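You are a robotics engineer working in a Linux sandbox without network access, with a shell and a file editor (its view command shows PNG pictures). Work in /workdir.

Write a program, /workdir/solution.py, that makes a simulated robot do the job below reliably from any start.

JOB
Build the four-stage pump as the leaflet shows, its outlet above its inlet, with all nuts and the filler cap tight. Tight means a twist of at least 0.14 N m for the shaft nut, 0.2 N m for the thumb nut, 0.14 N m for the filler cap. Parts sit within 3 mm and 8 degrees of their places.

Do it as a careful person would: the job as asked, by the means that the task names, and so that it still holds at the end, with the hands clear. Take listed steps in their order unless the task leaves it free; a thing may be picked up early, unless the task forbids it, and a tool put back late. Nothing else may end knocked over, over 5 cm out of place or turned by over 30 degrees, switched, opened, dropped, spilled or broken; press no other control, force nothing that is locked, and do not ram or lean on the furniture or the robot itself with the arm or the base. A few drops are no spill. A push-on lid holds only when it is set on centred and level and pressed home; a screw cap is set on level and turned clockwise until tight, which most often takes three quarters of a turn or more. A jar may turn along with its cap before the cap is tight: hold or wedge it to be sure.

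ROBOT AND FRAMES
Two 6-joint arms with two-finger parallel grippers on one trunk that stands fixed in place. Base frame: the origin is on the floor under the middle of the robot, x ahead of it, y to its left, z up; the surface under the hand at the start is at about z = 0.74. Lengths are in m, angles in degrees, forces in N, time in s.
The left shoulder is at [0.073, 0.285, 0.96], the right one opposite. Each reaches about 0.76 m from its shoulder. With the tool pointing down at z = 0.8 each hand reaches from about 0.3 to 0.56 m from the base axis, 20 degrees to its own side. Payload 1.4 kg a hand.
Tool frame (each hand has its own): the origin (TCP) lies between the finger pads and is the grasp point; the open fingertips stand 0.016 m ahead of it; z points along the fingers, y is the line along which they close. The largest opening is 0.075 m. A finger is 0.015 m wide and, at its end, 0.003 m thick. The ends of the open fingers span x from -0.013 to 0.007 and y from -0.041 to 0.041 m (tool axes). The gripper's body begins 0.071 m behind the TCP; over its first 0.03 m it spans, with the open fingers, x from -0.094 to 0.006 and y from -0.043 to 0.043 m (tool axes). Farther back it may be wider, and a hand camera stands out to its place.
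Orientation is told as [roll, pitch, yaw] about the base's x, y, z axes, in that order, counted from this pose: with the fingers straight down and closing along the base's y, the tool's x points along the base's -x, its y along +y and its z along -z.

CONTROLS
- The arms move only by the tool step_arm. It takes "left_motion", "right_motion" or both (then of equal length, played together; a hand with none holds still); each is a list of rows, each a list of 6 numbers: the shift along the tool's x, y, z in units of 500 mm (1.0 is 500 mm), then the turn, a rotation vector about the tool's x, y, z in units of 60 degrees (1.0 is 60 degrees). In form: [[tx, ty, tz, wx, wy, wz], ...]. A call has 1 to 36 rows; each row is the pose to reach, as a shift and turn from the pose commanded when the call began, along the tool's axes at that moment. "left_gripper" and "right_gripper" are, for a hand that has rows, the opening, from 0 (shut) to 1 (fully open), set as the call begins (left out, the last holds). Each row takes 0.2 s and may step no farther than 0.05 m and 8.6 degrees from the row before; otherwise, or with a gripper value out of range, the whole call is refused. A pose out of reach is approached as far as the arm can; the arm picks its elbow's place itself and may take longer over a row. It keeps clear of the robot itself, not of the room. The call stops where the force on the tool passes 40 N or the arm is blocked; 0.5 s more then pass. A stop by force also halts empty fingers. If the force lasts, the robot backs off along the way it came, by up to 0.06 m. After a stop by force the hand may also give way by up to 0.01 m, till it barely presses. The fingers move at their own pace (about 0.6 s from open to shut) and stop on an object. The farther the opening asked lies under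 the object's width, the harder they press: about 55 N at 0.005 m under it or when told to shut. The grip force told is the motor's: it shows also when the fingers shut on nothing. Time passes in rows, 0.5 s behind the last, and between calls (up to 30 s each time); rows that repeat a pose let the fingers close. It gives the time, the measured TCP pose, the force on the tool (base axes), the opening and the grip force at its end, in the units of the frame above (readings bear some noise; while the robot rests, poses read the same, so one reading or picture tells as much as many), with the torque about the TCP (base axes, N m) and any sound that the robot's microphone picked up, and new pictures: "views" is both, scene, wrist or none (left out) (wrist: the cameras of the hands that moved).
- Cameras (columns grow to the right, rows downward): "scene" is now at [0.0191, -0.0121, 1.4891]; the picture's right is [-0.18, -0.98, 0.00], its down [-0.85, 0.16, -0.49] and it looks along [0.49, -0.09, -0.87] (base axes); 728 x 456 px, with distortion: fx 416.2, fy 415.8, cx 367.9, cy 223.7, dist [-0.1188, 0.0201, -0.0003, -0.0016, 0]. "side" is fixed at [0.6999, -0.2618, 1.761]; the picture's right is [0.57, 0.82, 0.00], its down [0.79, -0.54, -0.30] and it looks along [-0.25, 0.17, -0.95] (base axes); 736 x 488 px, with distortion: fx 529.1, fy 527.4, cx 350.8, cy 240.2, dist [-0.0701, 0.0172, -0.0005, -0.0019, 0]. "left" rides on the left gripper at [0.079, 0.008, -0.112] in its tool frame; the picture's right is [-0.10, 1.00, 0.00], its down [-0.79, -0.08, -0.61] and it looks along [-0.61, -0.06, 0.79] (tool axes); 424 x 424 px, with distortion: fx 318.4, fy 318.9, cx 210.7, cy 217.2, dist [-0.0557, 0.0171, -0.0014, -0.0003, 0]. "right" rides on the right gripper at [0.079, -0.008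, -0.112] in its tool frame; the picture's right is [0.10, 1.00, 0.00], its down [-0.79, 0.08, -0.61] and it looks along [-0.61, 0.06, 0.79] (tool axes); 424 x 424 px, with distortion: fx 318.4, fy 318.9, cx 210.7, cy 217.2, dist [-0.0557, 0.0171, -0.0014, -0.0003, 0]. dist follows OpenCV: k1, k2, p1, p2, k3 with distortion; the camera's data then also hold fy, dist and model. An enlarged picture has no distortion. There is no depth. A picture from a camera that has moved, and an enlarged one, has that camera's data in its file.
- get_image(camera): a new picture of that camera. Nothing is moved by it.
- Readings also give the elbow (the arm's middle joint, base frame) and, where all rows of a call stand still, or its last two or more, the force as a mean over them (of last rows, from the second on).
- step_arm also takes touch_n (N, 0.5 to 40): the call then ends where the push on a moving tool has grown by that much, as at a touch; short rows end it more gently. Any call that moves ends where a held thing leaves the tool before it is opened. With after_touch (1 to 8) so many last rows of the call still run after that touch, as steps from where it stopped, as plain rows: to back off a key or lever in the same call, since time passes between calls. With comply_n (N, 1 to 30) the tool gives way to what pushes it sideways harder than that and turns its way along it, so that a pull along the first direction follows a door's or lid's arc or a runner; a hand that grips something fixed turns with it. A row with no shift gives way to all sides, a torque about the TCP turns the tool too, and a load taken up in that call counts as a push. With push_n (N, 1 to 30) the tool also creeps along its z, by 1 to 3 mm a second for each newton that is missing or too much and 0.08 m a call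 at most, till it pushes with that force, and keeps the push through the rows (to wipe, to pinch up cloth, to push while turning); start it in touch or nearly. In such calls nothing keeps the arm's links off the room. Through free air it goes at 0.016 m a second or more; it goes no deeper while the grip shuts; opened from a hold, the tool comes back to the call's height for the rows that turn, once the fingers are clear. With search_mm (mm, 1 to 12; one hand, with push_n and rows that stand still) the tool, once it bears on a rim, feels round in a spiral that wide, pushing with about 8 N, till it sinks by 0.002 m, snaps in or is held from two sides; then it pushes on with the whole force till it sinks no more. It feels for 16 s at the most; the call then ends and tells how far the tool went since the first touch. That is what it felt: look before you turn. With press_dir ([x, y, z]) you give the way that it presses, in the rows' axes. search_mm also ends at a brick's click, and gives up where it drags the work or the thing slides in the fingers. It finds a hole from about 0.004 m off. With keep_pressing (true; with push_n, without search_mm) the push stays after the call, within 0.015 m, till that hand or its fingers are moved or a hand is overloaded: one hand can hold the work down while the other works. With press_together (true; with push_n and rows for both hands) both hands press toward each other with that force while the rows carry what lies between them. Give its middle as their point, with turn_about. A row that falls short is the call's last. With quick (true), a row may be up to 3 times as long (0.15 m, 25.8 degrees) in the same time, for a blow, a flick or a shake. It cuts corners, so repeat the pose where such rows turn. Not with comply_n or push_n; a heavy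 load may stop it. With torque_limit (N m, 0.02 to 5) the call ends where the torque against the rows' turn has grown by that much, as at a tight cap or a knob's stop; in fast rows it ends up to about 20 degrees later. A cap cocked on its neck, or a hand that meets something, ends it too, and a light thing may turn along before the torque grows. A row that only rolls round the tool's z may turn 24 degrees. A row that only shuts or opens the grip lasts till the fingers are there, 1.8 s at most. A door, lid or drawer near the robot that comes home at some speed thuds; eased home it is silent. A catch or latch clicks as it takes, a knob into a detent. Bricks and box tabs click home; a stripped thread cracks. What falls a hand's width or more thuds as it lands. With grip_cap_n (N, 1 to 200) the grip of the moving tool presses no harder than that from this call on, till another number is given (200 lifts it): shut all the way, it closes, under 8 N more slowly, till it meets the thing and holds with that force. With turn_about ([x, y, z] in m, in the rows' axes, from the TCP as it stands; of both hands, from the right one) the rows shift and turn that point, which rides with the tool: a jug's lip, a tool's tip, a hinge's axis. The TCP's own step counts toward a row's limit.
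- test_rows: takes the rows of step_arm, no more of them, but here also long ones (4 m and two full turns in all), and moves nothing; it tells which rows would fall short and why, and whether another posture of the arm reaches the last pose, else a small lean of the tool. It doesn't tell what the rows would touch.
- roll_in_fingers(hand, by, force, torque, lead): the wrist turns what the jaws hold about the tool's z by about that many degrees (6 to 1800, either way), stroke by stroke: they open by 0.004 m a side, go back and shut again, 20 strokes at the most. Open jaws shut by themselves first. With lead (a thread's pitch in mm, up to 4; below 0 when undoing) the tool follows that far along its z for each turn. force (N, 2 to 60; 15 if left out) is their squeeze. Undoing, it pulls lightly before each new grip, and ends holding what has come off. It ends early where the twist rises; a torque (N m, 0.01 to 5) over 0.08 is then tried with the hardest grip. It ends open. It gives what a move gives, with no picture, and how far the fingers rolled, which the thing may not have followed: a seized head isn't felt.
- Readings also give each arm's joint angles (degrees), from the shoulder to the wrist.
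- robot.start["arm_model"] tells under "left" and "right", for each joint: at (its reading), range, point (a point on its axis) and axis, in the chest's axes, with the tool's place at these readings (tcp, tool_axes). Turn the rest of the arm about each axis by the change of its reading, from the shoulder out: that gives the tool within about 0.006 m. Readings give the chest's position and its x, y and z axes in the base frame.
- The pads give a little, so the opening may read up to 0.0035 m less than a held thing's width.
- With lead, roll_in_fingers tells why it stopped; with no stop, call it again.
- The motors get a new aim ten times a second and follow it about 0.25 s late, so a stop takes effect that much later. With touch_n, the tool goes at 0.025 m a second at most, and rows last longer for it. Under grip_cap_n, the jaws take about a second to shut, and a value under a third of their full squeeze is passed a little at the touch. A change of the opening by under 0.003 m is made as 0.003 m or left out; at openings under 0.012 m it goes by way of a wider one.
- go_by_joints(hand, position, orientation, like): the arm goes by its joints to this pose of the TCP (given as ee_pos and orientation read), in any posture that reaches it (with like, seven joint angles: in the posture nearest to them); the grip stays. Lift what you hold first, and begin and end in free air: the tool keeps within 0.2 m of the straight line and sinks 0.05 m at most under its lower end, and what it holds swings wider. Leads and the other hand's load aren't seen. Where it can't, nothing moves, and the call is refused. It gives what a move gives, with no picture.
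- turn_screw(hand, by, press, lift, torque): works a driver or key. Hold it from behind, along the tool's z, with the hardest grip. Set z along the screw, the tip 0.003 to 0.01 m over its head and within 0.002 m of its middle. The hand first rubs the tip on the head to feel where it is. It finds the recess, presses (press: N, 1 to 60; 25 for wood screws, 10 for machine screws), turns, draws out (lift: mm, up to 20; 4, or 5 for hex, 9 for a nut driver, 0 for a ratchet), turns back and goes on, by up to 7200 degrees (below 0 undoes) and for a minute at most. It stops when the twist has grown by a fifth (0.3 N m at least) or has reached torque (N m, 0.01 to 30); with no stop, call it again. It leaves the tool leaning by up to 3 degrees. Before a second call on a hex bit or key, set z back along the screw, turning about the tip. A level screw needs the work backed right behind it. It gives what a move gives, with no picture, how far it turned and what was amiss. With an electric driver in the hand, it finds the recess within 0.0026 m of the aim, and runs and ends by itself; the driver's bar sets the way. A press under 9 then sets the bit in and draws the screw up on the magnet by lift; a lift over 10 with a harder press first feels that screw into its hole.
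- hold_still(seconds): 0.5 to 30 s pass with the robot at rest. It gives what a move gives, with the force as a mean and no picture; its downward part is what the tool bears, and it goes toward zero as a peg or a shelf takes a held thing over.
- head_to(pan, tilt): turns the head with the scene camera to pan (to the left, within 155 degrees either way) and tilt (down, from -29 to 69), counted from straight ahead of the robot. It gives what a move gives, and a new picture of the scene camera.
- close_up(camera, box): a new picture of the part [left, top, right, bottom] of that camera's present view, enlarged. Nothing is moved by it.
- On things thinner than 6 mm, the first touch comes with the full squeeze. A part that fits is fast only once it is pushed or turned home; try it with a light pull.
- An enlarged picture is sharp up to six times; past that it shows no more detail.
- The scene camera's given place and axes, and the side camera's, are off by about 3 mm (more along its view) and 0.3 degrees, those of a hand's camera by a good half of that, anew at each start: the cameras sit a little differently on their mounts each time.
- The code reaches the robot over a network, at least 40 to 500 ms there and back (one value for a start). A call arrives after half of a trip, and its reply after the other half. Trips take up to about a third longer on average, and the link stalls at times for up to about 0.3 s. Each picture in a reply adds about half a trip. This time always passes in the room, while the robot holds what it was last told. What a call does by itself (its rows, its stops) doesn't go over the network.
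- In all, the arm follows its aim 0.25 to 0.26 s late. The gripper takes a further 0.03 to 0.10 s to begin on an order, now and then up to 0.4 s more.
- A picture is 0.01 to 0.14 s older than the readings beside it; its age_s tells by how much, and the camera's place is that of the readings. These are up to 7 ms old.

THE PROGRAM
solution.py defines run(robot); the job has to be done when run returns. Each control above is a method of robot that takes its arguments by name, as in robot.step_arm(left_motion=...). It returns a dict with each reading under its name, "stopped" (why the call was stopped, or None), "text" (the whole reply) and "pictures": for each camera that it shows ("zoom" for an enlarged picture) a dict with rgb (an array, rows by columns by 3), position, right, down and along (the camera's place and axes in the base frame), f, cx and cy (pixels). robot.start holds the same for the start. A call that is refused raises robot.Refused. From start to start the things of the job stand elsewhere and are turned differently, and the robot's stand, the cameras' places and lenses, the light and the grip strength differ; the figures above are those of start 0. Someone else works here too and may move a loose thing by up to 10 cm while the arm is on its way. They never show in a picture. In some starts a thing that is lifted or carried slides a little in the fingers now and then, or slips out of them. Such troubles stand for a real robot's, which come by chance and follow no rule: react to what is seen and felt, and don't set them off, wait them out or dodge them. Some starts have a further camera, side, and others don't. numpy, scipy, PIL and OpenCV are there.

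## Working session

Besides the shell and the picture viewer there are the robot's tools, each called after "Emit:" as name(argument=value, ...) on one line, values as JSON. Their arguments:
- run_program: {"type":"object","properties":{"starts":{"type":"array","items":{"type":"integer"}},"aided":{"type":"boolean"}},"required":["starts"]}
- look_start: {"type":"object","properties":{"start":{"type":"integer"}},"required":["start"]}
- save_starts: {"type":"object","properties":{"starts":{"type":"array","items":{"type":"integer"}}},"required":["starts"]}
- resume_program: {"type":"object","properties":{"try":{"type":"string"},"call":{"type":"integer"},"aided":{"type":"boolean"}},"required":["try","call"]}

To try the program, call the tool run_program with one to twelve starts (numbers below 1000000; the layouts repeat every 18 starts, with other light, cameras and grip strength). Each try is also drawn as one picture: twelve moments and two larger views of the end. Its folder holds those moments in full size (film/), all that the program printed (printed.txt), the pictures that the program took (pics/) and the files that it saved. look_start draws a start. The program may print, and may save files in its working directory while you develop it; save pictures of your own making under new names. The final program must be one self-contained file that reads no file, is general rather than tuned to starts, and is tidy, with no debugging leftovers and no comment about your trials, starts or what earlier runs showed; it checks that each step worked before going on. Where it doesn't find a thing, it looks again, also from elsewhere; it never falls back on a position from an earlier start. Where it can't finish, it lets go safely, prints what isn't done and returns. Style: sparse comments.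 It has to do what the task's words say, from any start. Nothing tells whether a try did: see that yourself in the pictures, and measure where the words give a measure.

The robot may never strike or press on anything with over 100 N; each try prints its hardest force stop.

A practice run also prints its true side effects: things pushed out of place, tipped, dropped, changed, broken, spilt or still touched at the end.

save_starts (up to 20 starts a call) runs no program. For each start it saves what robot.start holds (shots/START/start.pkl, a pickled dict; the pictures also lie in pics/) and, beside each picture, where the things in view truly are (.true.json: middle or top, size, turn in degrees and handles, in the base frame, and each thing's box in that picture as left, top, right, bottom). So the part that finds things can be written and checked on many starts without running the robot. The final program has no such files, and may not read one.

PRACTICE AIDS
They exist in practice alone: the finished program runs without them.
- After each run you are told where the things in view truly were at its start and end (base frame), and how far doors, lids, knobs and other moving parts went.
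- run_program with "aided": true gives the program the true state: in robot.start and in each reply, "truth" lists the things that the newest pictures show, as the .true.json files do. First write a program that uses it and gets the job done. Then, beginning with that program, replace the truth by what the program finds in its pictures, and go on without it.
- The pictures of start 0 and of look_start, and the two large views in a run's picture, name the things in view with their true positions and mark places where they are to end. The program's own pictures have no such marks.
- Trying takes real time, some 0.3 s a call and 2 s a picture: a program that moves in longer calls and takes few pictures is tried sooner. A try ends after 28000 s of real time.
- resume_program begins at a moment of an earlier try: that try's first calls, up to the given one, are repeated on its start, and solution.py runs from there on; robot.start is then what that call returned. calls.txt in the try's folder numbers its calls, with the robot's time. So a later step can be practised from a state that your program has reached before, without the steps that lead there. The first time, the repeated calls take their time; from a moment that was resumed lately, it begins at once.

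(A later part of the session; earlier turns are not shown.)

```bash
cd /workdir; ls; wc -l src/*.py dev/*.py; ls runs | tail -20
```

```text
bak
dev
pics
runs
shots
solution.py
src
start0
tools
   137 src/a_geometry.py
   255 src/b_vision.py
   199 src/c_models.py
   224 src/d_arm.py
   180 src/e_bench.py
   166 src/f_plan.py
   200 src/g_survey.py
   524 src/h_job.py
    31 dev/common.py
     1 dev/full.py
    56 dev/harness.py
    93 dev/lib.py
     5 dev/scenes.py
     6 dev/sub.py
    33 dev/sum.py
    27 dev/torque.py
    16 dev/v.py
  2153 total
025_start39
025_start67
025_start88
026_start1
026_start17
026_start3
026_start7
027_start7
028_start110
028_start112
028_start113
028_start114
028_start115
028_start116
028_start117
028_start118
028_start120
028_start122
028_start124
028_start125
```

```bash
cd /workdir; cat src/h_job.py
```

```text
# ---------------------------------------------------------------- the job

PITCH = 0.00125


class Job:
    def __init__(self, robot):
        self.robot = robot
        self.arms = [Arm(robot, hand) for hand in ("left", "right")]
        self.head = HeadCamera(robot)
        self.bench = self.planner = None
        self.done = 0

    # ------------------------------------------------------------ getting about

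    def go(self, arm, goal, without=None, **options):
        """Moves to a posture by the shortest way that is clear."""
        def with_lifts(q):
            p, R = arm.pose(q)
            back = unit((arm.link.base - p) * [1, 1, 0])
            along = -unit(R[:, 2] * [1, 1, 0] - R[:, 0] * [1, 1, 0])
            shifts = [0.05 * UP, 0.05 * along + 0.01 * UP, 0.07 * (along + UP), 0.12 * UP,
                      0.12 * back + (1.02 - p[2]) * UP, (1.06 - p[2]) * UP]
            return [q] + [lifted for lifted in (arm.nearest(p + shift, R) for shift in shifts) if arm.link.margin(lifted) > 0]

        load = arm.held and arm.held.balls()
        routes = [np.array([arm.q, a, b, goal]) for a in with_lifts(arm.q) for b in with_lifts(goal)]
        routes.sort(key=lambda route: np.linalg.norm(np.diff(route, axis=0) * [2, 2, 2, 1, 1, 0.5], axis=1).sum())
        best, spare = None, -np.inf
        for route in routes:
            p, R = arm.pose(resampled(route, 3 * (0.5 - 0.5 * np.cos(np.linspace(0, np.pi, 70)))))
            gap = self.bench.clearance(arm, p, R, arm.width, without, load)
            ends = [gap[k] - 0.002 + 0.15 * np.linalg.norm(p - p[k], axis=1) for k in (0, -1)]
            room = (gap - np.minimum(np.minimum(*ends), 0.025)).min()
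            if room > spare:
                best, spare = route, room
                least = gap.min(), gap[0], gap[-1]
            if spare >= 0:
                break
        log("go", arm.hand, "spare %.1f" % (spare * 1e3), "route", [k for k, r in enumerate(routes) if r is best], np.array(least) * 1e3)
        if not arm.follow(best[1:], **options):
            raise Trouble("the arm was stopped: %s" % arm.reply["stopped"])

    def nearest_arm(self, t):
        return min(self.arms, key=lambda arm: np.linalg.norm(arm.link.base - t))

    def park(self, arm):
        if np.abs(arm.q - arm.home).max() > 5 * DEG:
            self.go(arm, arm.home, speed=0.24)
        if arm.adrift:
            arm.jump(arm.home)

    def view_from(self, arm, target, distance, turn=0.0, lean=25.0, roll=0.0):
        """Moves the hand's camera to where it sees the target past the fingers."""
        extra = np.stack(np.meshgrid([0, -12, 12, -25, 25], [0, 8, 16, 26], [0, 0.03, 0.06, 0.1, 0.15]), -1).reshape(-1, 3)
        R = leaning(bearing(target - arm.link.base) + turn + extra[:, 0], lean + extra[:, 1]) @ about(2, roll * DEG)
        p = target - R @ arm.mount[1] @ unit(np.array([0, -0.3, 1])) * (distance + extra[:, 2:]) - R @ arm.mount[0]
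        cost = self.bench.strain(arm, p, R, arm.width, least=0.02) + np.abs(extra) @ [0.02, 0.04, 10]
        if not np.isfinite(cost.min()):
            raise Trouble("there is no place to look from")
        q = arm.angles(p[cost.argmin()], R[cost.argmin()])
        self.go(arm, q)
        if arm.adrift:
            arm.jump(q)

    # ------------------------------------------------------------ looking

    def calibrate(self, arm):
        bench = self.bench
        for turn, lean, distance, roll in ((0, 25, 0.32, 0), (-25, 40, 0.26, 0), (25, 20, 0.26, 0), (30, 45, 0.26, 12),
                                           (-25, 15, 0.28, -12), (0, 35, 0.22, 0)):
            self.view_from(arm, bench.at(0, 0.04), distance, turn, lean, roll)
            view = arm.look(box_points(bench.at(0, 0.09), [0.09, 0.1, 0.11]))
            fit = search_model(view, bench.edges(), bench.t, bench.R, arm.uncertainty(bench.t))
            if fit.score > 0.4:
                arm.learn(view, fit, bench.t, bench.R)
            log("calib", arm.hand, "%.2f" % fit.score, (fit.t - bench.t) * 1e3)
        ok = arm.find_fingers()
        log("fingers", ok, arm.finger_shift * 1e3, arm.errors[:6] / DEG)

    def find(self, name):
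        """The loose parts of a kind: from the head, then more closely, then from the hands."""
        bench = self.bench
        for arm in self.arms:
            self.park(arm)
        looks = [(self.head, None)] + [(self.head, np.array([x, y, TABLE])) for x in (0.4, 0.68) for y in (0, 0.33, -0.33)]
        looks += [(arm, bench.t + [x, y * arm.side, 0]) for x, y in ((0.13, 0.03), (0, 0.16), (-0.12, 0.03)) for arm in self.arms]
        for camera, spot in looks:
            if camera is not self.head:
                self.view_from(camera, spot, 0.3)
            Survey(bench, camera, None if spot is None else box_points(spot, [0.18, 0.2, 0]))
            if camera is not self.head:
                self.park(camera)
            parts = [part for part in bench.loose if part.name == name]
            if parts:
                return parts
        raise Trouble("the %s is nowhere to be seen" % name)

    def sight(self, arm, part, cov=None):
        """Measures a loose part with the hand's camera."""
        view, edges = arm.look(part.outline(0.014 if cov is None else 0.006)), part_edges(part.name)
        fit = Fit(part.t, part.R) if cov is None else fit_model(view, edges, part.t, part.R, widened(cov, 0.9, [0.4, 0.4, 1]))
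        B = arm.uncertainty(part.t)
        B = widened(B @ B.T, 4 if cov is None else 2, [0.3, 0.3, 5])
        for yaw in np.arange(0, part.size.period % 360 or 1, 10):
            if fit.score < 0.6:
                fit = max(fit, search_model(view, edges, part.t, about(2, yaw * DEG) @ part.R, B, 0.6, 3), key=lambda fit: fit.score)
        log("sight", part.name, "%.2f" % fit.score, (fit.t - part.t) * 1e3, rotvec(fit.R) / DEG)
        keep("sight", view, name=part.name, t=fit.t, Rt=fit.R, score=fit.score)
        if fit.score < 0.35:
            self.bench.loose.remove(part)
            raise Trouble("the %s is not where it was" % part.name)
        part.t, part.R = fit.t, upright(fit.R) @ fit.R
        return fit.cov

    def see_held(self, arm):
        """Measures how the part lies in the fingers."""
        held = arm.held
        p, R = arm.pose()
        view = arm.look(p + held.outline(0.006) @ R.T)
        p, R = arm.pose()
        B = np.kron(np.eye(2), R) @ slack([1.0, 0.5, 1.0], [1, 3, 1])
        fit = search_model(view, part_edges(held.name), p + R @ held.t, R @ held.R, B, 0.4, 6)
        t, axes = (fit.t - p) @ R, R.T @ fit.R
        log("held", held.name, "%.2f" % fit.score, (t - held.t) * 1e3, rotvec(axes @ held.R.T) / DEG)
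        keep("held", view, name=held.name, t=fit.t, Rt=fit.R, score=fit.score)
        if fit.score > 0.3:
            held.t, held.R = t, axes
        return fit.score > 0.3

    def see_pump(self, arm, height):
        """The pump's pose as this arm finds it from where it is."""
        bench = self.bench
        view = arm.look(box_points(bench.at(0, height), [0.03, 0.06, 0.07]))
        if arm.held:
            p, R = arm.pose()
            view.cover(p + arm.held.outline(0.001) @ R.T)
        B = arm.uncertainty(bench.t)
        fit = search_model(view, bench.edges(), bench.t, bench.R, widened(B @ B.T, 0.7, 0.1), 0.45, 4)
        log("pump", "%.2f" % fit.score, (fit.t + fit.R[:, 2] * height - bench.at(0, height)) * 1e3, rotvec(fit.R @ bench.R.T) / DEG)
        keep("pump", view, t=fit.t, Rt=fit.R, score=fit.score, built=[(b.name, b.t, b.R) for b in bench.built], bench=(bench.t, bench.R))
        return view, (fit if fit.score > 0.35 else Fit(bench.t, bench.R))

    def see_on_post(self, arm, place, heights):
        """The pump as found from here, and the height of a part's foot on its post, if it is near one of these."""
        size = KINDS[place.name]
        _, pump = self.see_pump(arm, min(max(heights) + 0.02, 0.17))
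        yaws = [place.yaw] if place.yaw is not None else np.arange(0, size.period, 7) if place.torque else [0]
        guesses = [Part(place.name, pump.t + pump.R @ [0, place.y, z], pump.R @ about(2, yaw * DEG)) for z in heights for yaw in yaws]
        view = arm.look(np.vstack([part.outline(0.008) for part in guesses]))
        fit = Fit(pump.t, pump.R)
        for part in guesses:
            fit = max(fit, fit_model(view, self.bench.edges_of(part, pump), part.t, part.R, slack([0.6, 0.6, 2], [1, 1, 3])),
                      key=lambda fit: fit.score)
            if fit.score > 0.6:
                break
        t = (fit.t - pump.t) @ pump.R
        log("on post", place.name, "%.2f" % fit.score, t * 1e3, rotvec(fit.R) / DEG)
        keep("post", view, name=place.name, t=fit.t, Rt=fit.R, score=fit.score)
        return pump, (t[2] if fit.score > 0.42 else None)

    # ------------------------------------------------------------ handling

    def hover(self, plan):
        arm, part = plan.arm, plan.part
        p, R = grasp_pose(part.name, part.t, plan.pick, plan.lean)
        self.go(arm, arm.nearest(p + (part.size.height + 0.035) * UP, R), grip=0.075)
        return self.sight(arm, part)

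    def pick(self, plan, cov):
        arm, part, size = plan.arm, plan.part, plan.part.size
        p, R = grasp_pose(part.name, part.t, plan.pick, plan.lean)
        self.go(arm, arm.nearest(p + (size.height - size.tips + 0.008) * UP, R), speed=0.08, grip=size.opening)
        self.sight(arm, part, cov)
        p, R = grasp_pose(part.name, part.t, plan.pick, plan.lean)
        arm.settle(*arm.pose(arm.nearest(p + (size.height - size.tips + 0.004) * UP, R)), within=0.0015)
        arm.straight(p, R, speed=0.04)
        miss = arm.settle(p, R)
        if miss > 0.005:
            raise Trouble("the fingers do not get round the %s" % part.name)
        arm.grip(size.squeeze)
        log("gripped", part.name, "miss %.1f" % (miss * 1e3), "width %.1f" % (arm.width * 1e3), (arm.pose()[0] - p) * 1e3, arm.force)
        if not arm.holds(size):
            raise Trouble("the fingers missed the %s" % part.name)
        p, R = arm.pose()
        arm.held = Part(part.name, (part.t - p) @ R * [1, 0, 1], R.T @ part.R)
        self.bench.loose.remove(part)
        arm.follow(arm.nearest(p + 0.025 * UP, R), speed=0.06)

    def carrying(self, arm, t, heading, yaw=None):
        """The tool's pose that has the held part upright at t."""
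        held = arm.held
        R = leaning(heading, np.arctan2(-held.R[0, 2], -held.R[2, 2]) / DEG)
        R = upright(R @ held.R) @ R
        if yaw is not None:
            R = about(2, wrap(yaw - bearing((R @ held.R)[:, 0]), held.size.period) * DEG) @ R
        return t - R @ held.t, R

    def let_go(self, arm, width):
        arm.held = None
        arm.grip(width)

    def set_down(self, arm, spot, heading):
        self.go(arm, arm.angles(*self.carrying(arm, spot + 0.015 * UP, heading)))
        self.see_held(arm)
        for z in (0.005, 0.001, -0.003, -0.006):
            p, R = self.carrying(arm, spot + z * UP, heading)
            arm.straight(p, R, speed=0.03)
            if arm.pose()[0][2] > p[2] + 0.002:
                break
        p, R = arm.pose()
        part = Part(arm.held.name, p + R @ arm.held.t, upright(R @ arm.held.R) @ R @ arm.held.R)
        log("set down", part.name, (part.t - spot) * 1e3)
        self.let_go(arm, part.size.opening)
        self.bench.loose.append(part)
        arm.follow(arm.nearest(p + (part.size.height + 0.01) * UP, R), speed=0.06)

    def put_aside(self, arm):
        options = []
        for spot in self.planner.free_spots(arm.held):
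            for heading in bearing(spot - arm.link.base) + np.array([0, -20, 20, -40, 40]):
                p, R = self.carrying(arm, spot, heading)
                options.append((self.bench.strain(arm, p[None], R[None], arm.held.size.opening)[0], spot, heading))
        cost, spot, heading = min(options, key=lambda option: option[0], default=(np.inf, None, None))
        if not np.isfinite(cost):
            raise Trouble("there is no room to set the %s down" % arm.held.name)
        self.set_down(arm, spot, heading)

    def pull_nearer(self, part):
        """Hooks the shut fingertips into the bore of a part that is too far to grip, and draws it in."""
        arm = self.nearest_arm(part.t)
        heading = bearing(part.t - arm.link.base)

        def hook(lean):
            return grasp_pose(part.name, part.t + (part.size.height - 0.003 - part.size.tips) * UP, heading, lean)

        leans = np.arange(30, 64.0)
        cost = self.bench.strain(arm, *hook(leans), 0.0, part)
        if not np.isfinite(cost.min()):
            raise Trouble("the %s is out of reach" % part.name)
        p, R = hook(leans[cost.argmin()])
        self.go(arm, arm.nearest(p + 0.025 * UP, R), grip=0.075)
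        self.sight(arm, part, self.sight(arm, part))
        p, R = hook(leans[cost.argmin()])
        ways = -np.linspace(0.01, 0.05, 5)[:, None, None] * toward(heading + np.array([0, -25, 25, -50, 50]))
        room = gaps(part.t + ways, part.size.radius, self.bench.blocks(part) + self.bench.tray).min(0)
        way = ways[-1, room.clip(max=0.015).argmax()]
        arm.grip(0.0)
        arm.straight(p + 0.01 * UP, R, speed=0.04)
        arm.settle(p + 0.008 * UP, R, within=0.001)
        arm.straight(p - 0.001 * UP, R, speed=0.02)
        log("hooked", leans[cost.argmin()], (arm.pose()[0] - p) * 1e3, arm.force)
        arm.straight(p + way - 0.001 * UP, R, speed=0.03)
        log("pulled", (arm.pose()[0] - p - way) * 1e3, arm.force)
        arm.straight(p + way + 0.03 * UP, R, speed=0.06)
        self.bench.loose.remove(part)
        self.bench.loose.append(Part(part.name, part.t + way, part.R))

    def fetch(self, place):
        """Takes a part in a grip that suits its place, setting it down on the way if need be."""
        for _ in range(4):
            plan = self.planner.best(place, self.find(place.name))
            if not np.isfinite(plan.cost):
                self.pull_nearer(plan.part)
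                continue
            cov = self.hover(plan)
            self.planner.last = plan = self.planner.refined(plan, place)
            log("plan", place.name, plan.arm.hand, {k: np.round(v, 3).tolist() for k, v in vars(plan).items() if k not in ("arm", "part", "cell", "turn") and v is not None})
            if np.isfinite(plan.cost):
                self.pick(plan, cov)
                if plan.spot is None:
                    return plan
                self.set_down(plan.arm, plan.spot, plan.place)
        raise Trouble("there is no good grip on the %s" % place.name)

    # ------------------------------------------------------------ putting parts on

    def line_up(self, arm, place, heading):
        """Brings the held part right over its post; gives the tool's pose for each height and turn of the part."""
        pump = Fit(self.bench.t, self.bench.R)

        def pose_at(z, turn=0.0):
            yaw = None if place.yaw is None else bearing(pump.R[:, 0]) + place.yaw + turn
            return self.carrying(arm, pump.t + pump.R @ [0, place.y, z], heading + turn, yaw)

        self.go(arm, arm.angles(*pose_at(place.entry + HOVER)))
        for _ in range(3):
            self.see_held(arm)
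            _, pump = self.see_pump(arm, place.entry - 0.02)
            goal = pose_at(place.entry + 0.004)
            if np.linalg.norm(arm.pose()[0] - goal[0]) < 0.0012:
                break
            arm.straight(*goal, speed=0.03)
            miss = arm.settle(*goal)
            log("lined up %.1f" % (miss * 1e3))
        return pose_at

    def wiggle(self, arm, pose_at, z, radius, twist):
        """Rubs round in a circle while bearing lightly down."""
        path = []
        for angle in np.arange(30, 721, 30):
            size = min(1, angle / 120, (720 - angle) / 120)
            p, R = pose_at(z, twist * size * np.sin(angle * DEG / 2))
            path.append(arm.angles(p + radius * size * toward(angle), R))
        arm.follow(path, speed=0.01, spin=12)

    def lower(self, arm, place, pose_at, goal):
        """Lowers the held part along its post, easing it past what it catches on; gives the height reached."""
        def height():
            return goal + arm.pose()[0][2] - pose_at(goal)[0][2]

        marks = np.r_[place.entry - np.array([0.003, 0.01, 0.018, 0.026, 0.045]), place.seat + np.array([0.02, 0.01])]
        last = goal - (0.002 if goal < place.rest + 0.001 else 0)
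        for z in sorted(marks[(marks > goal + 0.003) & (marks < place.entry)], reverse=True) + [last]:
            arm.straight(*pose_at(z), speed=0.03)
            log("lower %.1f" % (z * 1e3), (arm.pose()[0] - pose_at(z)[0]) * 1e3, arm.force)
            for radius, twist in ((0, 0), (0.0015, 4), (0.003, 10)):
                if height() < max(z, goal) + 0.0025:
                    break
                if radius:
                    self.wiggle(arm, pose_at, height() - 0.005, radius, twist * (place.name == "impeller"))
                arm.straight(*pose_at(min(z, max(z - 0.003, height() - 0.006))), speed=0.03)
                log("wiggled" if radius else "pushed", (arm.pose()[0] - pose_at(z)[0]) * 1e3, arm.force)
            if height() > max(z, goal) + 0.0025:
                break
        return height()

    def put_on(self, place):
        plan = self.fetch(place)
        arm = plan.arm
        for _ in range(3):
            pose_at = self.line_up(arm, place, plan.place)
            z = self.lower(arm, place, pose_at, plan.lowest)
            if z < max(place.entry - 0.004, place.rest + 0.0025):
                break
            arm.straight(*pose_at(place.entry + HOVER), speed=0.04)
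        else:
            raise Trouble("the %s does not go onto its post" % place.name)
        if place.torque:
            free = self.planner.turning_room(arm, place, plan.lean)[:plan.cell[1]][::-1]
            turn = min(90, 5 * np.argmin(np.r_[free, False]))
            log("first turn", turn, "z %.1f" % (z * 1e3))
            arm.follow([arm.angles(*pose_at(z - 0.0015, -a)) for a in np.linspace(0, turn, 10)[1:]], spin=30, torque_limit=place.torque)
        self.let_go(arm, KINDS[place.name].release)
        return arm

    def inspect(self, arm, place):
        """Height of a part on its post, seen from the front; None if it is not there."""
        heights = np.arange(place.seat, place.entry, 0.005)
        for turn, distance in ((0, 0.2), (25 * arm.side, 0.22)):
            self.view_from(arm, self.bench.at(place.y, place.seat + 0.02), distance, turn, 30)
            for guesses in (heights[:3], heights[3:]):
                z = self.see_on_post(arm, place, guesses)[1] if len(guesses) else None
                if z is not None:
                    return z
        return None

    def press_home(self, arm, place, z):
        """Bears on a hanging part on both sides of its post and rubs it down."""
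        size, bench = KINDS[place.name], self.bench
        width, top = {"diffuser": (0.03, size.height), "impeller": (0.022, 0.009), "head": (0.036, HEAD.top * MM)}.get(
            place.name, (0.013, size.height))
        headings, leans = self.planner.headings, np.arange(20, 66, 2.5)[:, None]

        def bearing_on(pump, z, heading, lean):
            R = leaning(heading, lean)
            return pump.t + pump.R @ [0, place.y, z + top] - R @ CORNER, R

        cost = sum(bench.strain(arm, *bearing_on(bench, height, headings, leans), width, least=-0.002) for height in (z, place.seat))
        i, k = np.unravel_index((cost + (HEADINGS / 30) ** 2 + leans / 40).argmin(), cost.shape)
        if not np.isfinite(cost[i, k]):
            raise Trouble("the %s hangs out of reach" % place.name)
        self.go(arm, arm.angles(*bearing_on(bench, z + 0.012, headings[k], leans[i, 0])), grip=width + 0.012)
        _, pump = self.see_pump(arm, z + 0.04)

        def pose_at(z, turn=0.0):
            return bearing_on(pump, z, headings[k] + turn, leans[i, 0])

        arm.settle(*pose_at(z + 0.004), within=0.001)
        arm.grip(width)
        self.wiggle(arm, pose_at, z - 0.003, 0.002, 10 * (place.name == "impeller"))
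        arm.straight(*pose_at(max(place.seat - 0.002, z - 0.008)), speed=0.02)
        arm.straight(*pose_at(z + 0.01), speed=0.05, grip=width + 0.012)

    def tighten(self, at_hand, place, z, until=None):
        """Turns a nut down stroke by stroke, until two strokes in a row stop at its torque."""
        size, bench = KINDS[place.name], self.bench
        arm, lean, first, last = self.planner.strokes(place, at_hand)
        log("strokes", arm.hand, lean, first, last)
        for other in self.arms:
            if other is not arm:
                self.park(other)
        headings = np.linspace(last, first, 3)
        posts = np.tile(bench.at(place.y, place.seat), (3, 1))

        def pose_at(z, heading):
            post = [np.interp(heading, headings, axis) for axis in posts.T]
            return grasp_pose(place.name, post + (z - place.seat) * UP, heading, lean)

        def swing(z, start, end, **options):
            return arm.follow([arm.angles(*pose_at(z, a)) for a in np.linspace(start, end, 16)[1:]], **options)

        for k, heading in enumerate(headings):
            if k:
                swing(z + 0.02, headings[k - 1], heading)
            else:
                self.go(arm, arm.nearest(*pose_at(z + 0.02, heading)), grip=size.opening)
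            _, pump = self.see_pump(arm, min(z, 0.17))
            posts[k] = pump.t + pump.R @ [0, place.y, place.seat]
        arm.straight(*pose_at(z, first), speed=0.04)

        stops, turned, unseen, before = 0, 0.0, np.inf, np.inf
        while turned < 720 + 1.5 * 360 * (place.rest - place.seat) / PITCH:
            if unseen > 500 or until and z < until + 0.001:
                pump, seen = self.see_on_post(arm, place, [z])
                posts[2] = pump.t + pump.R @ [0, place.y, place.seat]
                if seen and 500 < unseen < np.inf and seen > before - 0.3 * PITCH * unseen / 360:
                    log("STALLED", seen)
                    return arm, seen < place.seat + 0.001
                z, unseen, before = seen or z, 0.0, seen or np.inf
            end = last if until is None else max(last, first - (z - until) / PITCH * 360)
            if end > first - 15:
                break
            arm.grip(size.squeeze)
            if not arm.holds(size):
                raise Trouble("the fingers missed the %s" % place.name)
            free = swing(z - 0.002, first, end, spin=40 if z > place.seat + 0.0012 else 25, torque_limit=place.torque)
            heading = bearing(-arm.pose()[1][:, 0])
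            log("stroke z %.1f" % (z * 1e3), "to %.0f" % heading, free, (arm.pose()[0] - pose_at(z, heading)[0]) * 1e3, arm.force, arm.torque, arm.width)
            turned, unseen = turned + first - heading, unseen + first - heading
            z = max(z - (first - heading) / 360 * PITCH, place.seat)
            arm.grip(size.opening)
            stops = 0 if free else stops + 1
            if stops > 1 and first - heading < 30 or stops > 4 or end > last:
                break
            swing(z, heading, first, spin=42)
        return arm, stops > 1 or until is not None

    # ------------------------------------------------------------ the whole job

    def prepare(self):
        for arm in self.arms:
            arm.jump(arm.home)
        self.bench = find_pump(self.head)
        self.planner = Planner(self.bench, self.arms)
        Survey(self.bench, self.head)
        for arm in self.arms:
            self.calibrate(arm)
            self.park(arm)

    def recover(self):
        for arm in self.arms:
            if arm.held:
                self.put_aside(arm)
            arm.grip(min(arm.width + 0.012, 0.075))
            self.park(arm)

    def seat(self, arm, place):
        """Sees to it that the part is all the way down its post; gives its height."""
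        for _ in range(5):
            z = self.inspect(arm, place)
            if z is None:
                raise Trouble("the %s is not on its post" % place.name)
            if z < place.rest + (0.0025 if place.torque else 0.0013):
                return z
            self.press_home(arm, place, z)
        raise Trouble("the %s does not go all the way down" % place.name)

    def screw_down(self, arm, place, z):
        """The head would tip under one tight thumb nut, so the first is only run down till the second is tight."""
        other = THUMB_NUTS[0]
        arm, tight = self.tighten(arm, place, z, place.seat + 0.0002 if place is other else None)
        z = self.inspect(arm, place)
        if not tight or z is None or z > place.seat + 0.0013:
            raise Trouble("the %s is not screwed home" % place.name)
        for nut in THUMB_NUTS if place is THUMB_NUTS[1] else []:
            arm, tight = self.tighten(arm, nut, nut.seat)
            if not tight:
                raise Trouble("a thumb nut is not tight")

    def all_loose(self, name):
        """Whether every part of this kind that is still to be fitted stands on the table."""
        Survey(self.bench, self.head)
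        return [part.name for part in self.bench.loose].count(name) >= [place.name for place in STEPS[self.done:]].count(name)

    def install(self, place):
        arm = self.nearest_arm(self.bench.t)
        self.planner.last, self.planner.failed = None, []
        for attempt in range(8):
            try:
                if attempt:
                    self.recover()
                if not attempt or self.all_loose(place.name) or self.inspect(arm, place) is None:
                    arm = self.put_on(place)
                z = self.seat(arm, place)
                if place.torque:
                    self.screw_down(arm, place, z)
                self.bench.built.append(Part(place.name, self.bench.at(place.y, place.seat), self.bench.R))
                return
            except (Trouble, self.robot.Refused) as trouble:
                log("TROUBLE", trouble)
                checkpoint("t%d.%d" % (self.done, attempt), self)
                reason = trouble
                self.planner.shun_last()
        raise Trouble(reason)

    def build(self):
        for place in STEPS[self.done:]:
            checkpoint(self.done, self)
            self.install(place)
            self.done += 1


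def run(robot):
    job = Job(robot)
    try:
        job.prepare()
        job.build()
    except (Trouble, robot.Refused) as trouble:
        print("Stopped: %s. Not done: %s." % (trouble, ", ".join(place.name for place in STEPS[job.done:])))
    if job.bench:
        job.recover()
```

```bash
cd /workdir; cat src/a_geometry.py src/d_arm.py
```

```text
"""Builds the four-stage pump with two arms, guided by the head and hand cameras."""
from functools import lru_cache
from types import SimpleNamespace

import cv2
import numpy as np
from scipy import ndimage
from scipy.spatial.transform import Rotation

UP = np.array([0.0, 0.0, 1.0])
FLIP = np.diag([-1.0, 1.0, -1.0])
EYE = np.eye(3)
DEG = np.pi / 180


class Trouble(Exception):
    """A step did not work out."""


def unit(v):
    return v / np.linalg.norm(v, axis=-1, keepdims=True)


def wrap(a, period=360.0):
    return (a + period / 2) % period - period / 2


def rotation(vector):
    return Rotation.from_rotvec(vector).as_matrix()


def rotvec(R):
    return Rotation.from_matrix(R).as_rotvec()


def about(axis, angle):
    """Rotations by angles in radians about the x (0), y (1) or z (2) axis."""
    R = np.zeros(np.shape(angle) + (3, 3))
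    i, j = (axis + 1) % 3, (axis + 2) % 3
    R[..., axis, axis] = 1
    R[..., i, i] = R[..., j, j] = np.cos(angle)
    R[..., j, i] = np.sin(angle)
    R[..., i, j] = -np.sin(angle)
    return R


def apply(R, v):
    return (R @ np.asarray(v, float)[..., None])[..., 0]


def leaning(heading, lean):
    """Tool axes with a level closing line and the fingers leaning toward the heading."""
    return about(2, np.multiply(heading, DEG)) @ about(1, np.multiply(lean, -DEG)) @ FLIP


def toward(heading):
    return about(2, np.multiply(heading, DEG))[..., 0]


def bearing(v):
    return np.arctan2(v[..., 1], v[..., 0]) / DEG


def box_points(middle, half):
    return middle + np.array([[x, y, z] for x in (-1, 1) for y in (-1, 1) for z in (-1, 1)]) * half


def upright(R):
    """The least turn that stands these axes upright."""
    return rotation(np.cross(R[:, 2], UP))


class Linkage:
    """Closed-form kinematics of one arm; all six angles are zero with the tool straight down."""

    SHOULDER, UPPER, FORE, WRIST = 0.02, 0.264, (0.245, 0.06), 0.0739
    HAND = np.array([0.044, 0.0, 0.1663])

    def __init__(self, start, hand):
        model = start["arm_model"][hand]
        points = np.array(model["point"]) @ np.array(start["chest axes"]) + start["chest position"]
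        self.base = np.array([points[0, 0], points[0, 1], points[1, 2]])
        side = 1 if hand == "left" else -1
        self.signs = np.array([-side, 1, 1, 1, side, side])
        self.limits = np.sort(self.from_readings(np.transpose(model["range"])).T, axis=1)

    def from_readings(self, readings):
        return (np.array(readings, float)[..., [0, 1, 3, 4, 5, 6]] - [0, 0, 90, 90, 90, 0]) * self.signs * DEG

    def joints(self, q):
        """Places of the elbow, the forearm's end and the wrist, and the hand's turn."""
        swing = about(2, q[..., 0])
        pitch = np.cumsum(q[..., 1:4], axis=-1)
        upper, fore, wrist = (swing @ about(1, pitch[..., k]) for k in range(3))
        elbow = self.base + swing[..., 0] * self.SHOULDER + upper[..., 2] * self.UPPER
        end = elbow + fore[..., 0] * self.FORE[0] + fore[..., 2] * self.FORE[1]
        return elbow, end, end - wrist[..., 2] * self.WRIST, wrist @ about(0, q[..., 4]) @ about(2, q[..., 5])

    def forearm(self, q):
        """Points along the forearm and the link to the wrist."""
        _, end, wrist, _ = self.joints(q)
        along = (about(2, q[..., 0]) @ about(1, q[..., 1] + q[..., 2]))[..., 0]
        return np.stack([(end + wrist) / 2] + [end - back * along for back in (0, 0.05, 0.1, 0.15, 0.2)], axis=-2)

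    def forward(self, q):
        _, _, wrist, turn = self.joints(q)
        return wrist - turn @ self.HAND, turn @ FLIP

    def inverse(self, p, R):
        """Joint angles; not a number where the pose is beyond the arm's length."""
        turn = R @ FLIP
        w = p + turn @ self.HAND - self.base
        swing = np.arctan2(w[..., 1], w[..., 0])
        M = about(2, -swing) @ turn
        pitch = np.arctan2(M[..., 0, 2], M[..., 2, 2])
        x = np.hypot(w[..., 0], w[..., 1]) - self.SHOULDER + self.WRIST * np.sin(pitch)
        z = w[..., 2] + self.WRIST * np.cos(pitch)
        fore = np.hypot(*self.FORE)
        cosine = (x * x + z * z - self.UPPER ** 2 - fore ** 2) / (2 * self.UPPER * fore)
        bend = np.arccos(np.where(np.abs(cosine) < 1, cosine, np.nan))
        shoulder = np.arctan2(x, z) - np.arctan2(fore * np.sin(bend), self.UPPER + fore * np.cos(bend))
        elbow = bend - np.arctan2(*self.FORE)
        return np.stack([swing, shoulder, elbow, pitch - shoulder - elbow,
                         -np.arcsin(M[..., 1, 2]), np.arctan2(M[..., 1, 0], M[..., 1, 1])], axis=-1)

    def refined(self, q, p, R):
        """Joint angles near q that agree with a measured pose."""
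        places, axes = self.forward(q + np.vstack([np.zeros(6), 1e-3 * np.eye(6)]))
        misses = np.c_[(p - places) / 0.0001, rotvec(R @ axes.transpose(0, 2, 1)) / (0.04 * DEG)]
        J = (misses[0] - misses[1:]).T / 1e-3
        return q + np.linalg.solve(J.T @ J + np.eye(6) / (0.06 * DEG) ** 2, J.T @ misses[0])

    def margin(self, q):
        """Degrees left to the nearest joint limit; a nearly straight elbow counts as one."""
        room = np.minimum(q - self.limits[:, 0], self.limits[:, 1] - q).min(axis=-1)
        bend = q[..., 2] + np.arctan2(*self.FORE)
        return np.nan_to_num(np.minimum(room, (bend - 9 * DEG) / 4) / DEG, nan=-90.0)


# ---------------------------------------------------------------- the arms

def between(a, b, shares):
    """Poses on the straight way from pose a to pose b."""
    shares = np.asarray(shares, float)[:, None]
    return a[0] + shares * (b[0] - a[0]), rotation(shares * rotvec(b[1] @ a[1].T)) @ a[1]


def resampled(way, marks):
    return np.array([np.interp(marks, np.arange(len(way)), joint) for joint in way.T]).T


class Arm:
    """One arm, moved in true coordinates by way of an error model learnt from its camera."""

    # Joint offsets, sag, shift and turn of the arm's base, shift and turn of the tool.
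    SPREAD = np.r_[np.array([0.7, 0.7, 0.7, 4, 2.5, 3, 0.5, 0.5, 1, 0.5]) * DEG,
                   [0.015] * 3, [0.4 * DEG] * 3, [0.003] * 3, [0.7 * DEG] * 3]
    STICTION = np.array([0.12, 0.33, 0.22, 0.2, 0.25, 0.22]) * DEG
    STIFFNESS = np.array([80, 80, 80, 15, 15, 15])

    def __init__(self, robot, hand):
        self.robot, self.hand = robot, hand
        self.side = 1 if hand == "left" else -1
        self.link = Linkage(robot.start, hand)
        self.errors = np.zeros(len(self.SPREAD))
        self.doubt = np.diag(self.SPREAD)
        self.sightings = []
        self.finger_shift = np.zeros(3)
        self.read(robot.start)
        self.lens = View(robot.start["pictures"][hand])
        self.mount = self.lens.seen_from(*self.link.forward(self.q))
        self.aim, self.adrift = self.q, True
        self.home = self.link.inverse(np.array([0.22, 0.47 * self.side, 0.98]), leaning(30 * self.side, 20))
        self.held = None

    def read(self, reply):
        turn = Rotation.from_euler("xyz", reply[self.hand + "_orientation"], degrees=True).as_matrix()
        self.q = self.link.refined(self.link.from_readings(reply[self.hand + "_joint angles"]),
                                   reply[self.hand + "_ee_pos"], turn @ FLIP)
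        self.width = reply[self.hand + "_width"]
        self.force = np.array(reply[self.hand + "_ft_force"])
        self.torque = np.array(reply[self.hand + "_ft_torque"])
        return reply

    @staticmethod
    def bend(q, e):
        pitch = np.cumsum(q[..., 1:4], axis=-1)
        sag = np.zeros(q.shape)
        sag[..., 1:4] = e[6:9] * np.sin(pitch + [0, np.pi / 2, 0])
        sag[..., 4] = e[9] * np.cos(pitch[..., 2]) * np.sin(q[..., 4])
        return e[:6] + sag

    def pose(self, q=None, errors=None):
        """True pose of the tool at these readings."""
        q = self.q if q is None else q
        e = self.errors if errors is None else errors
        p, R = self.link.forward(q + self.bend(q, e))
        R = R @ rotation(e[19:22])
        p = p + R @ (e[16:19] + self.finger_shift) - self.link.base
        tilt = rotation(e[13:16])
        return self.link.base + e[10:13] + apply(tilt, p), tilt @ R

    def angles(self, p, R):
        """Readings at which the tool truly has this pose."""
        e = self.errors
        back = rotation(-e[13:16])
        R = back @ R
        p = apply(back, p - self.link.base - e[10:13]) + self.link.base - R @ (e[16:19] + self.finger_shift)
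        true = self.link.inverse(p, R @ rotation(-e[19:22]))
        return true - self.bend(true - self.bend(true - e[:6], e), e)

    def margin(self, p, R):
        return self.link.margin(self.angles(p, R))

    def camera(self, q=None, errors=None):
        p, R = self.pose(q, errors)
        return p + R @ (self.mount[0] - self.finger_shift), R @ self.mount[1]

    def look(self, points):
        """An enlarged picture of the points, placed where the camera truly is."""
        box = self.lens.box_round(points, self.camera())
        view = View(self.robot.close_up(camera=self.hand, box=box)["pictures"]["zoom"])
        axes = view.R @ self.mount[1].T
        self.q = self.link.refined(self.q, view.p - axes @ self.mount[0], axes)
        view.p, view.R = self.camera()
        p, R = self.pose()
        for solid in finger_solids(self.width):
            view.cover(p + solid @ R.T)
        return view

    def find_fingers(self):
        """Measures where the open fingers lie before the camera."""
        p, R = self.pose()
        view = self.look(p + box_points([-0.005, 0, 0], [0.005, 0.047, 0.016]) @ R.T)
        view.mask[:] = 0
        p, R = self.pose()
        fit = fit_model(view, finger_edges(self.width), p, R, slack(2, 0.17))
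        if fit.score > 0.55:
            self.finger_shift = self.finger_shift + (fit.t - p) @ R
        return fit.score > 0.55

    def misjudged(self, q, errors, t):
        """The twist by which a thing at t would seem off if the errors were these."""
        (p, R), (p1, R1) = self.camera(q), self.camera(q, errors)
        turn = R @ R1.T
        return np.r_[p + turn @ (t - p1) - t, rotvec(turn)]

    def uncertainty(self, t):
        """One-sigma twists of a thing at t as this arm's camera sees it."""
        B = np.array([self.misjudged(self.q, self.errors + 0.01 * d, t) / 0.01 for d in self.doubt.T]).T
        return np.linalg.cholesky(B @ B.T + slack(0.6, 0.15) ** 2)

    def learn(self, view, fit, t, R):
        """Refines the error model from a fit of a thing whose true pose is (t, R)."""
        weight = np.linalg.inv(np.linalg.cholesky(fit.cov + slack(0.4, 0.12) ** 2))
        self.sightings.append((self.q, (fit.t - view.p) @ view.R, view.R.T @ fit.R, t, R, weight))

        def residuals(x):
            rows = []
            for q, seen_t, seen_R, t, R, weight in self.sightings:
                p, axes = self.camera(q, x * self.SPREAD)
                rows.append(weight @ np.r_[p + axes @ seen_t - t, rotvec(axes @ seen_R @ R.T)])
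            return np.concatenate(rows)

        x = self.errors / self.SPREAD
        for round_ in range(3):
            r = residuals(x)
            J = np.array([residuals(x + 1e-3 * d) - r for d in np.eye(len(x))]).T / 1e-3
            weights = 1 / np.sqrt(1 + (r / 3) ** 2) if round_ else np.ones(len(r))
            H = (J * weights[:, None]).T @ J + np.eye(len(x))
            x = x - np.linalg.solve(H, J.T @ (weights * r) + x)
        self.errors = x * self.SPREAD
        self.doubt = self.SPREAD[:, None] * np.linalg.cholesky(np.linalg.inv(H))
        return np.abs(residuals(x)).max()

    def nearest(self, p, R):
        """The posture at this place with the least extra lean."""
        tilts = rotation(np.outer(np.arange(0, 41, 2) * -DEG, np.cross(UP, unit((p - self.link.base) * [1, 1, 0]))))
        q = self.angles(p, tilts @ R)
        margins = self.link.margin(q)
        return q[np.argmax(margins.clip(max=2))]

    def send(self, aims, grip=None, **options):
        """Plays joint aims as rows; tells whether they ran to the end."""
        for k in range(0, len(aims), 36):
            p0, R0 = self.link.forward(self.aim)
            p, R = self.link.forward(aims[k:k + 36])
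            rows = np.c_[(p - p0) @ R0 / 0.5, rotvec(R0.T @ R) / DEG / 60]
            order = {self.hand + "_motion": rows.tolist(), **options}
            if grip is not None:
                order[self.hand + "_gripper"] = float(np.clip(grip / 0.075, 0, 1))
            self.reply = self.read(self.robot.step_arm(**order))
            short = self.reply["stopped"] or "out of reach" in self.reply["text"]
            self.aim = self.q if short else aims[k:k + 36][-1]
            self.adrift = self.adrift or bool(short)
            if self.held and ("left the tool" in self.reply["text"] or not self.holds(self.held.size)):
                name, self.held = self.held.name, None
                raise Trouble("the %s slipped out of the fingers" % name)
            if short:
                return False
        return True

    def with_lead(self, way, keep):
        """Aims that lead each joint by as much as its friction and the load hold it back."""
        if self.held:
            heights = self.link.forward(way[:, None] + 1e-3 * np.vstack([np.zeros(6), np.eye(6)]))[0][..., 2]
            way = way + (heights[:, 1:] - heights[:, :1]) / 1e-3 * self.held.size.weight / self.STIFFNESS
        lead = np.clip(self.aim - way[0], -keep * self.STICTION, keep * self.STICTION)
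        aims = way + np.linspace(1, 0, len(way))[:, None] * (self.aim - way[0] - lead)
        aims[0] += lead
        for k, step in enumerate(np.diff(way, axis=0), 1):
            full = np.sign(step) * np.maximum(self.STICTION, np.sign(step) * lead)
            lead = lead + np.clip(full - lead, -10 * np.abs(step), 10 * np.abs(step))
            aims[k] += lead
        return np.clip(aims, self.link.limits[:, 0] + 0.005, self.link.limits[:, 1] - 0.005)

    def follow(self, path, speed=0.2, spin=38.0, keep=1.0, **options):
        """Goes through joint postures, in m/s and degrees/s, easing into the last."""
        way = np.vstack([self.q, path])
        if np.isnan(way).any():
            raise Trouble("a pose is out of reach")
        way = self.with_lead(resampled(way, np.linspace(0, len(way) - 1, 12 * len(way))), keep)
        p, R = self.link.forward(way)
        turns = np.linalg.norm(rotvec(R[:-1].transpose(0, 2, 1) @ R[1:]), axis=1) / DEG
        rows = np.r_[0, np.cumsum(np.maximum(np.linalg.norm(np.diff(p, axis=0), axis=1) / speed, turns / spin))] / 0.2
        paces = np.r_[np.ones(int(rows[-1]) + 1), 0.4, 0.1]
        marks = np.interp(np.cumsum(paces) / paces.sum() * rows[-1], rows, np.arange(len(rows)))
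        return self.send(resampled(way, marks), **options)

    def straight(self, p, R=None, **options):
        start = self.pose()
        goal = p, start[1] if R is None else R
        return self.follow(self.angles(*between(start, goal, np.linspace(0, 1, 7)[1:])), **options)

    def settle(self, p, R, within=0.0007, tries=5):
        """Nudges the tool to a pose, with the first three joints alone once its turn is right."""
        for _ in range(tries):
            here, axes = self.pose()
            if np.linalg.norm(rotvec(axes @ R.T)) > 0.9 * DEG:
                goal = self.angles(p, R)
            elif np.linalg.norm((here - p) * [1, 1, 0.6]) > within:
                J = (self.pose(self.q + 1e-3 * np.eye(6)[:3])[0] - here).T / 1e-3
                goal = self.q + np.r_[np.linalg.solve(J.T @ J + 1e-4 * EYE, J.T @ (p - here)), 0, 0, 0]
            else:
                break
            self.follow(goal, speed=0.012, keep=4.0)
        return np.linalg.norm(self.pose()[0] - p)

    def grip(self, width, **options):
        self.send(self.aim[None], grip=width, **options)
        return self.width

    def holds(self, size):
        return abs(self.width - 2 * size.waist + 0.001) < 0.004

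    def jump(self, q):
        """Goes to a posture by the joints, which also makes the aim known again."""
        p, R = self.link.forward(q)
        angles = Rotation.from_matrix(R @ FLIP).as_euler("xyz", degrees=True)
        self.read(self.robot.go_by_joints(hand=self.hand, position=p.tolist(), orientation=angles.tolist()))
        self.aim, self.adrift = q, False
```

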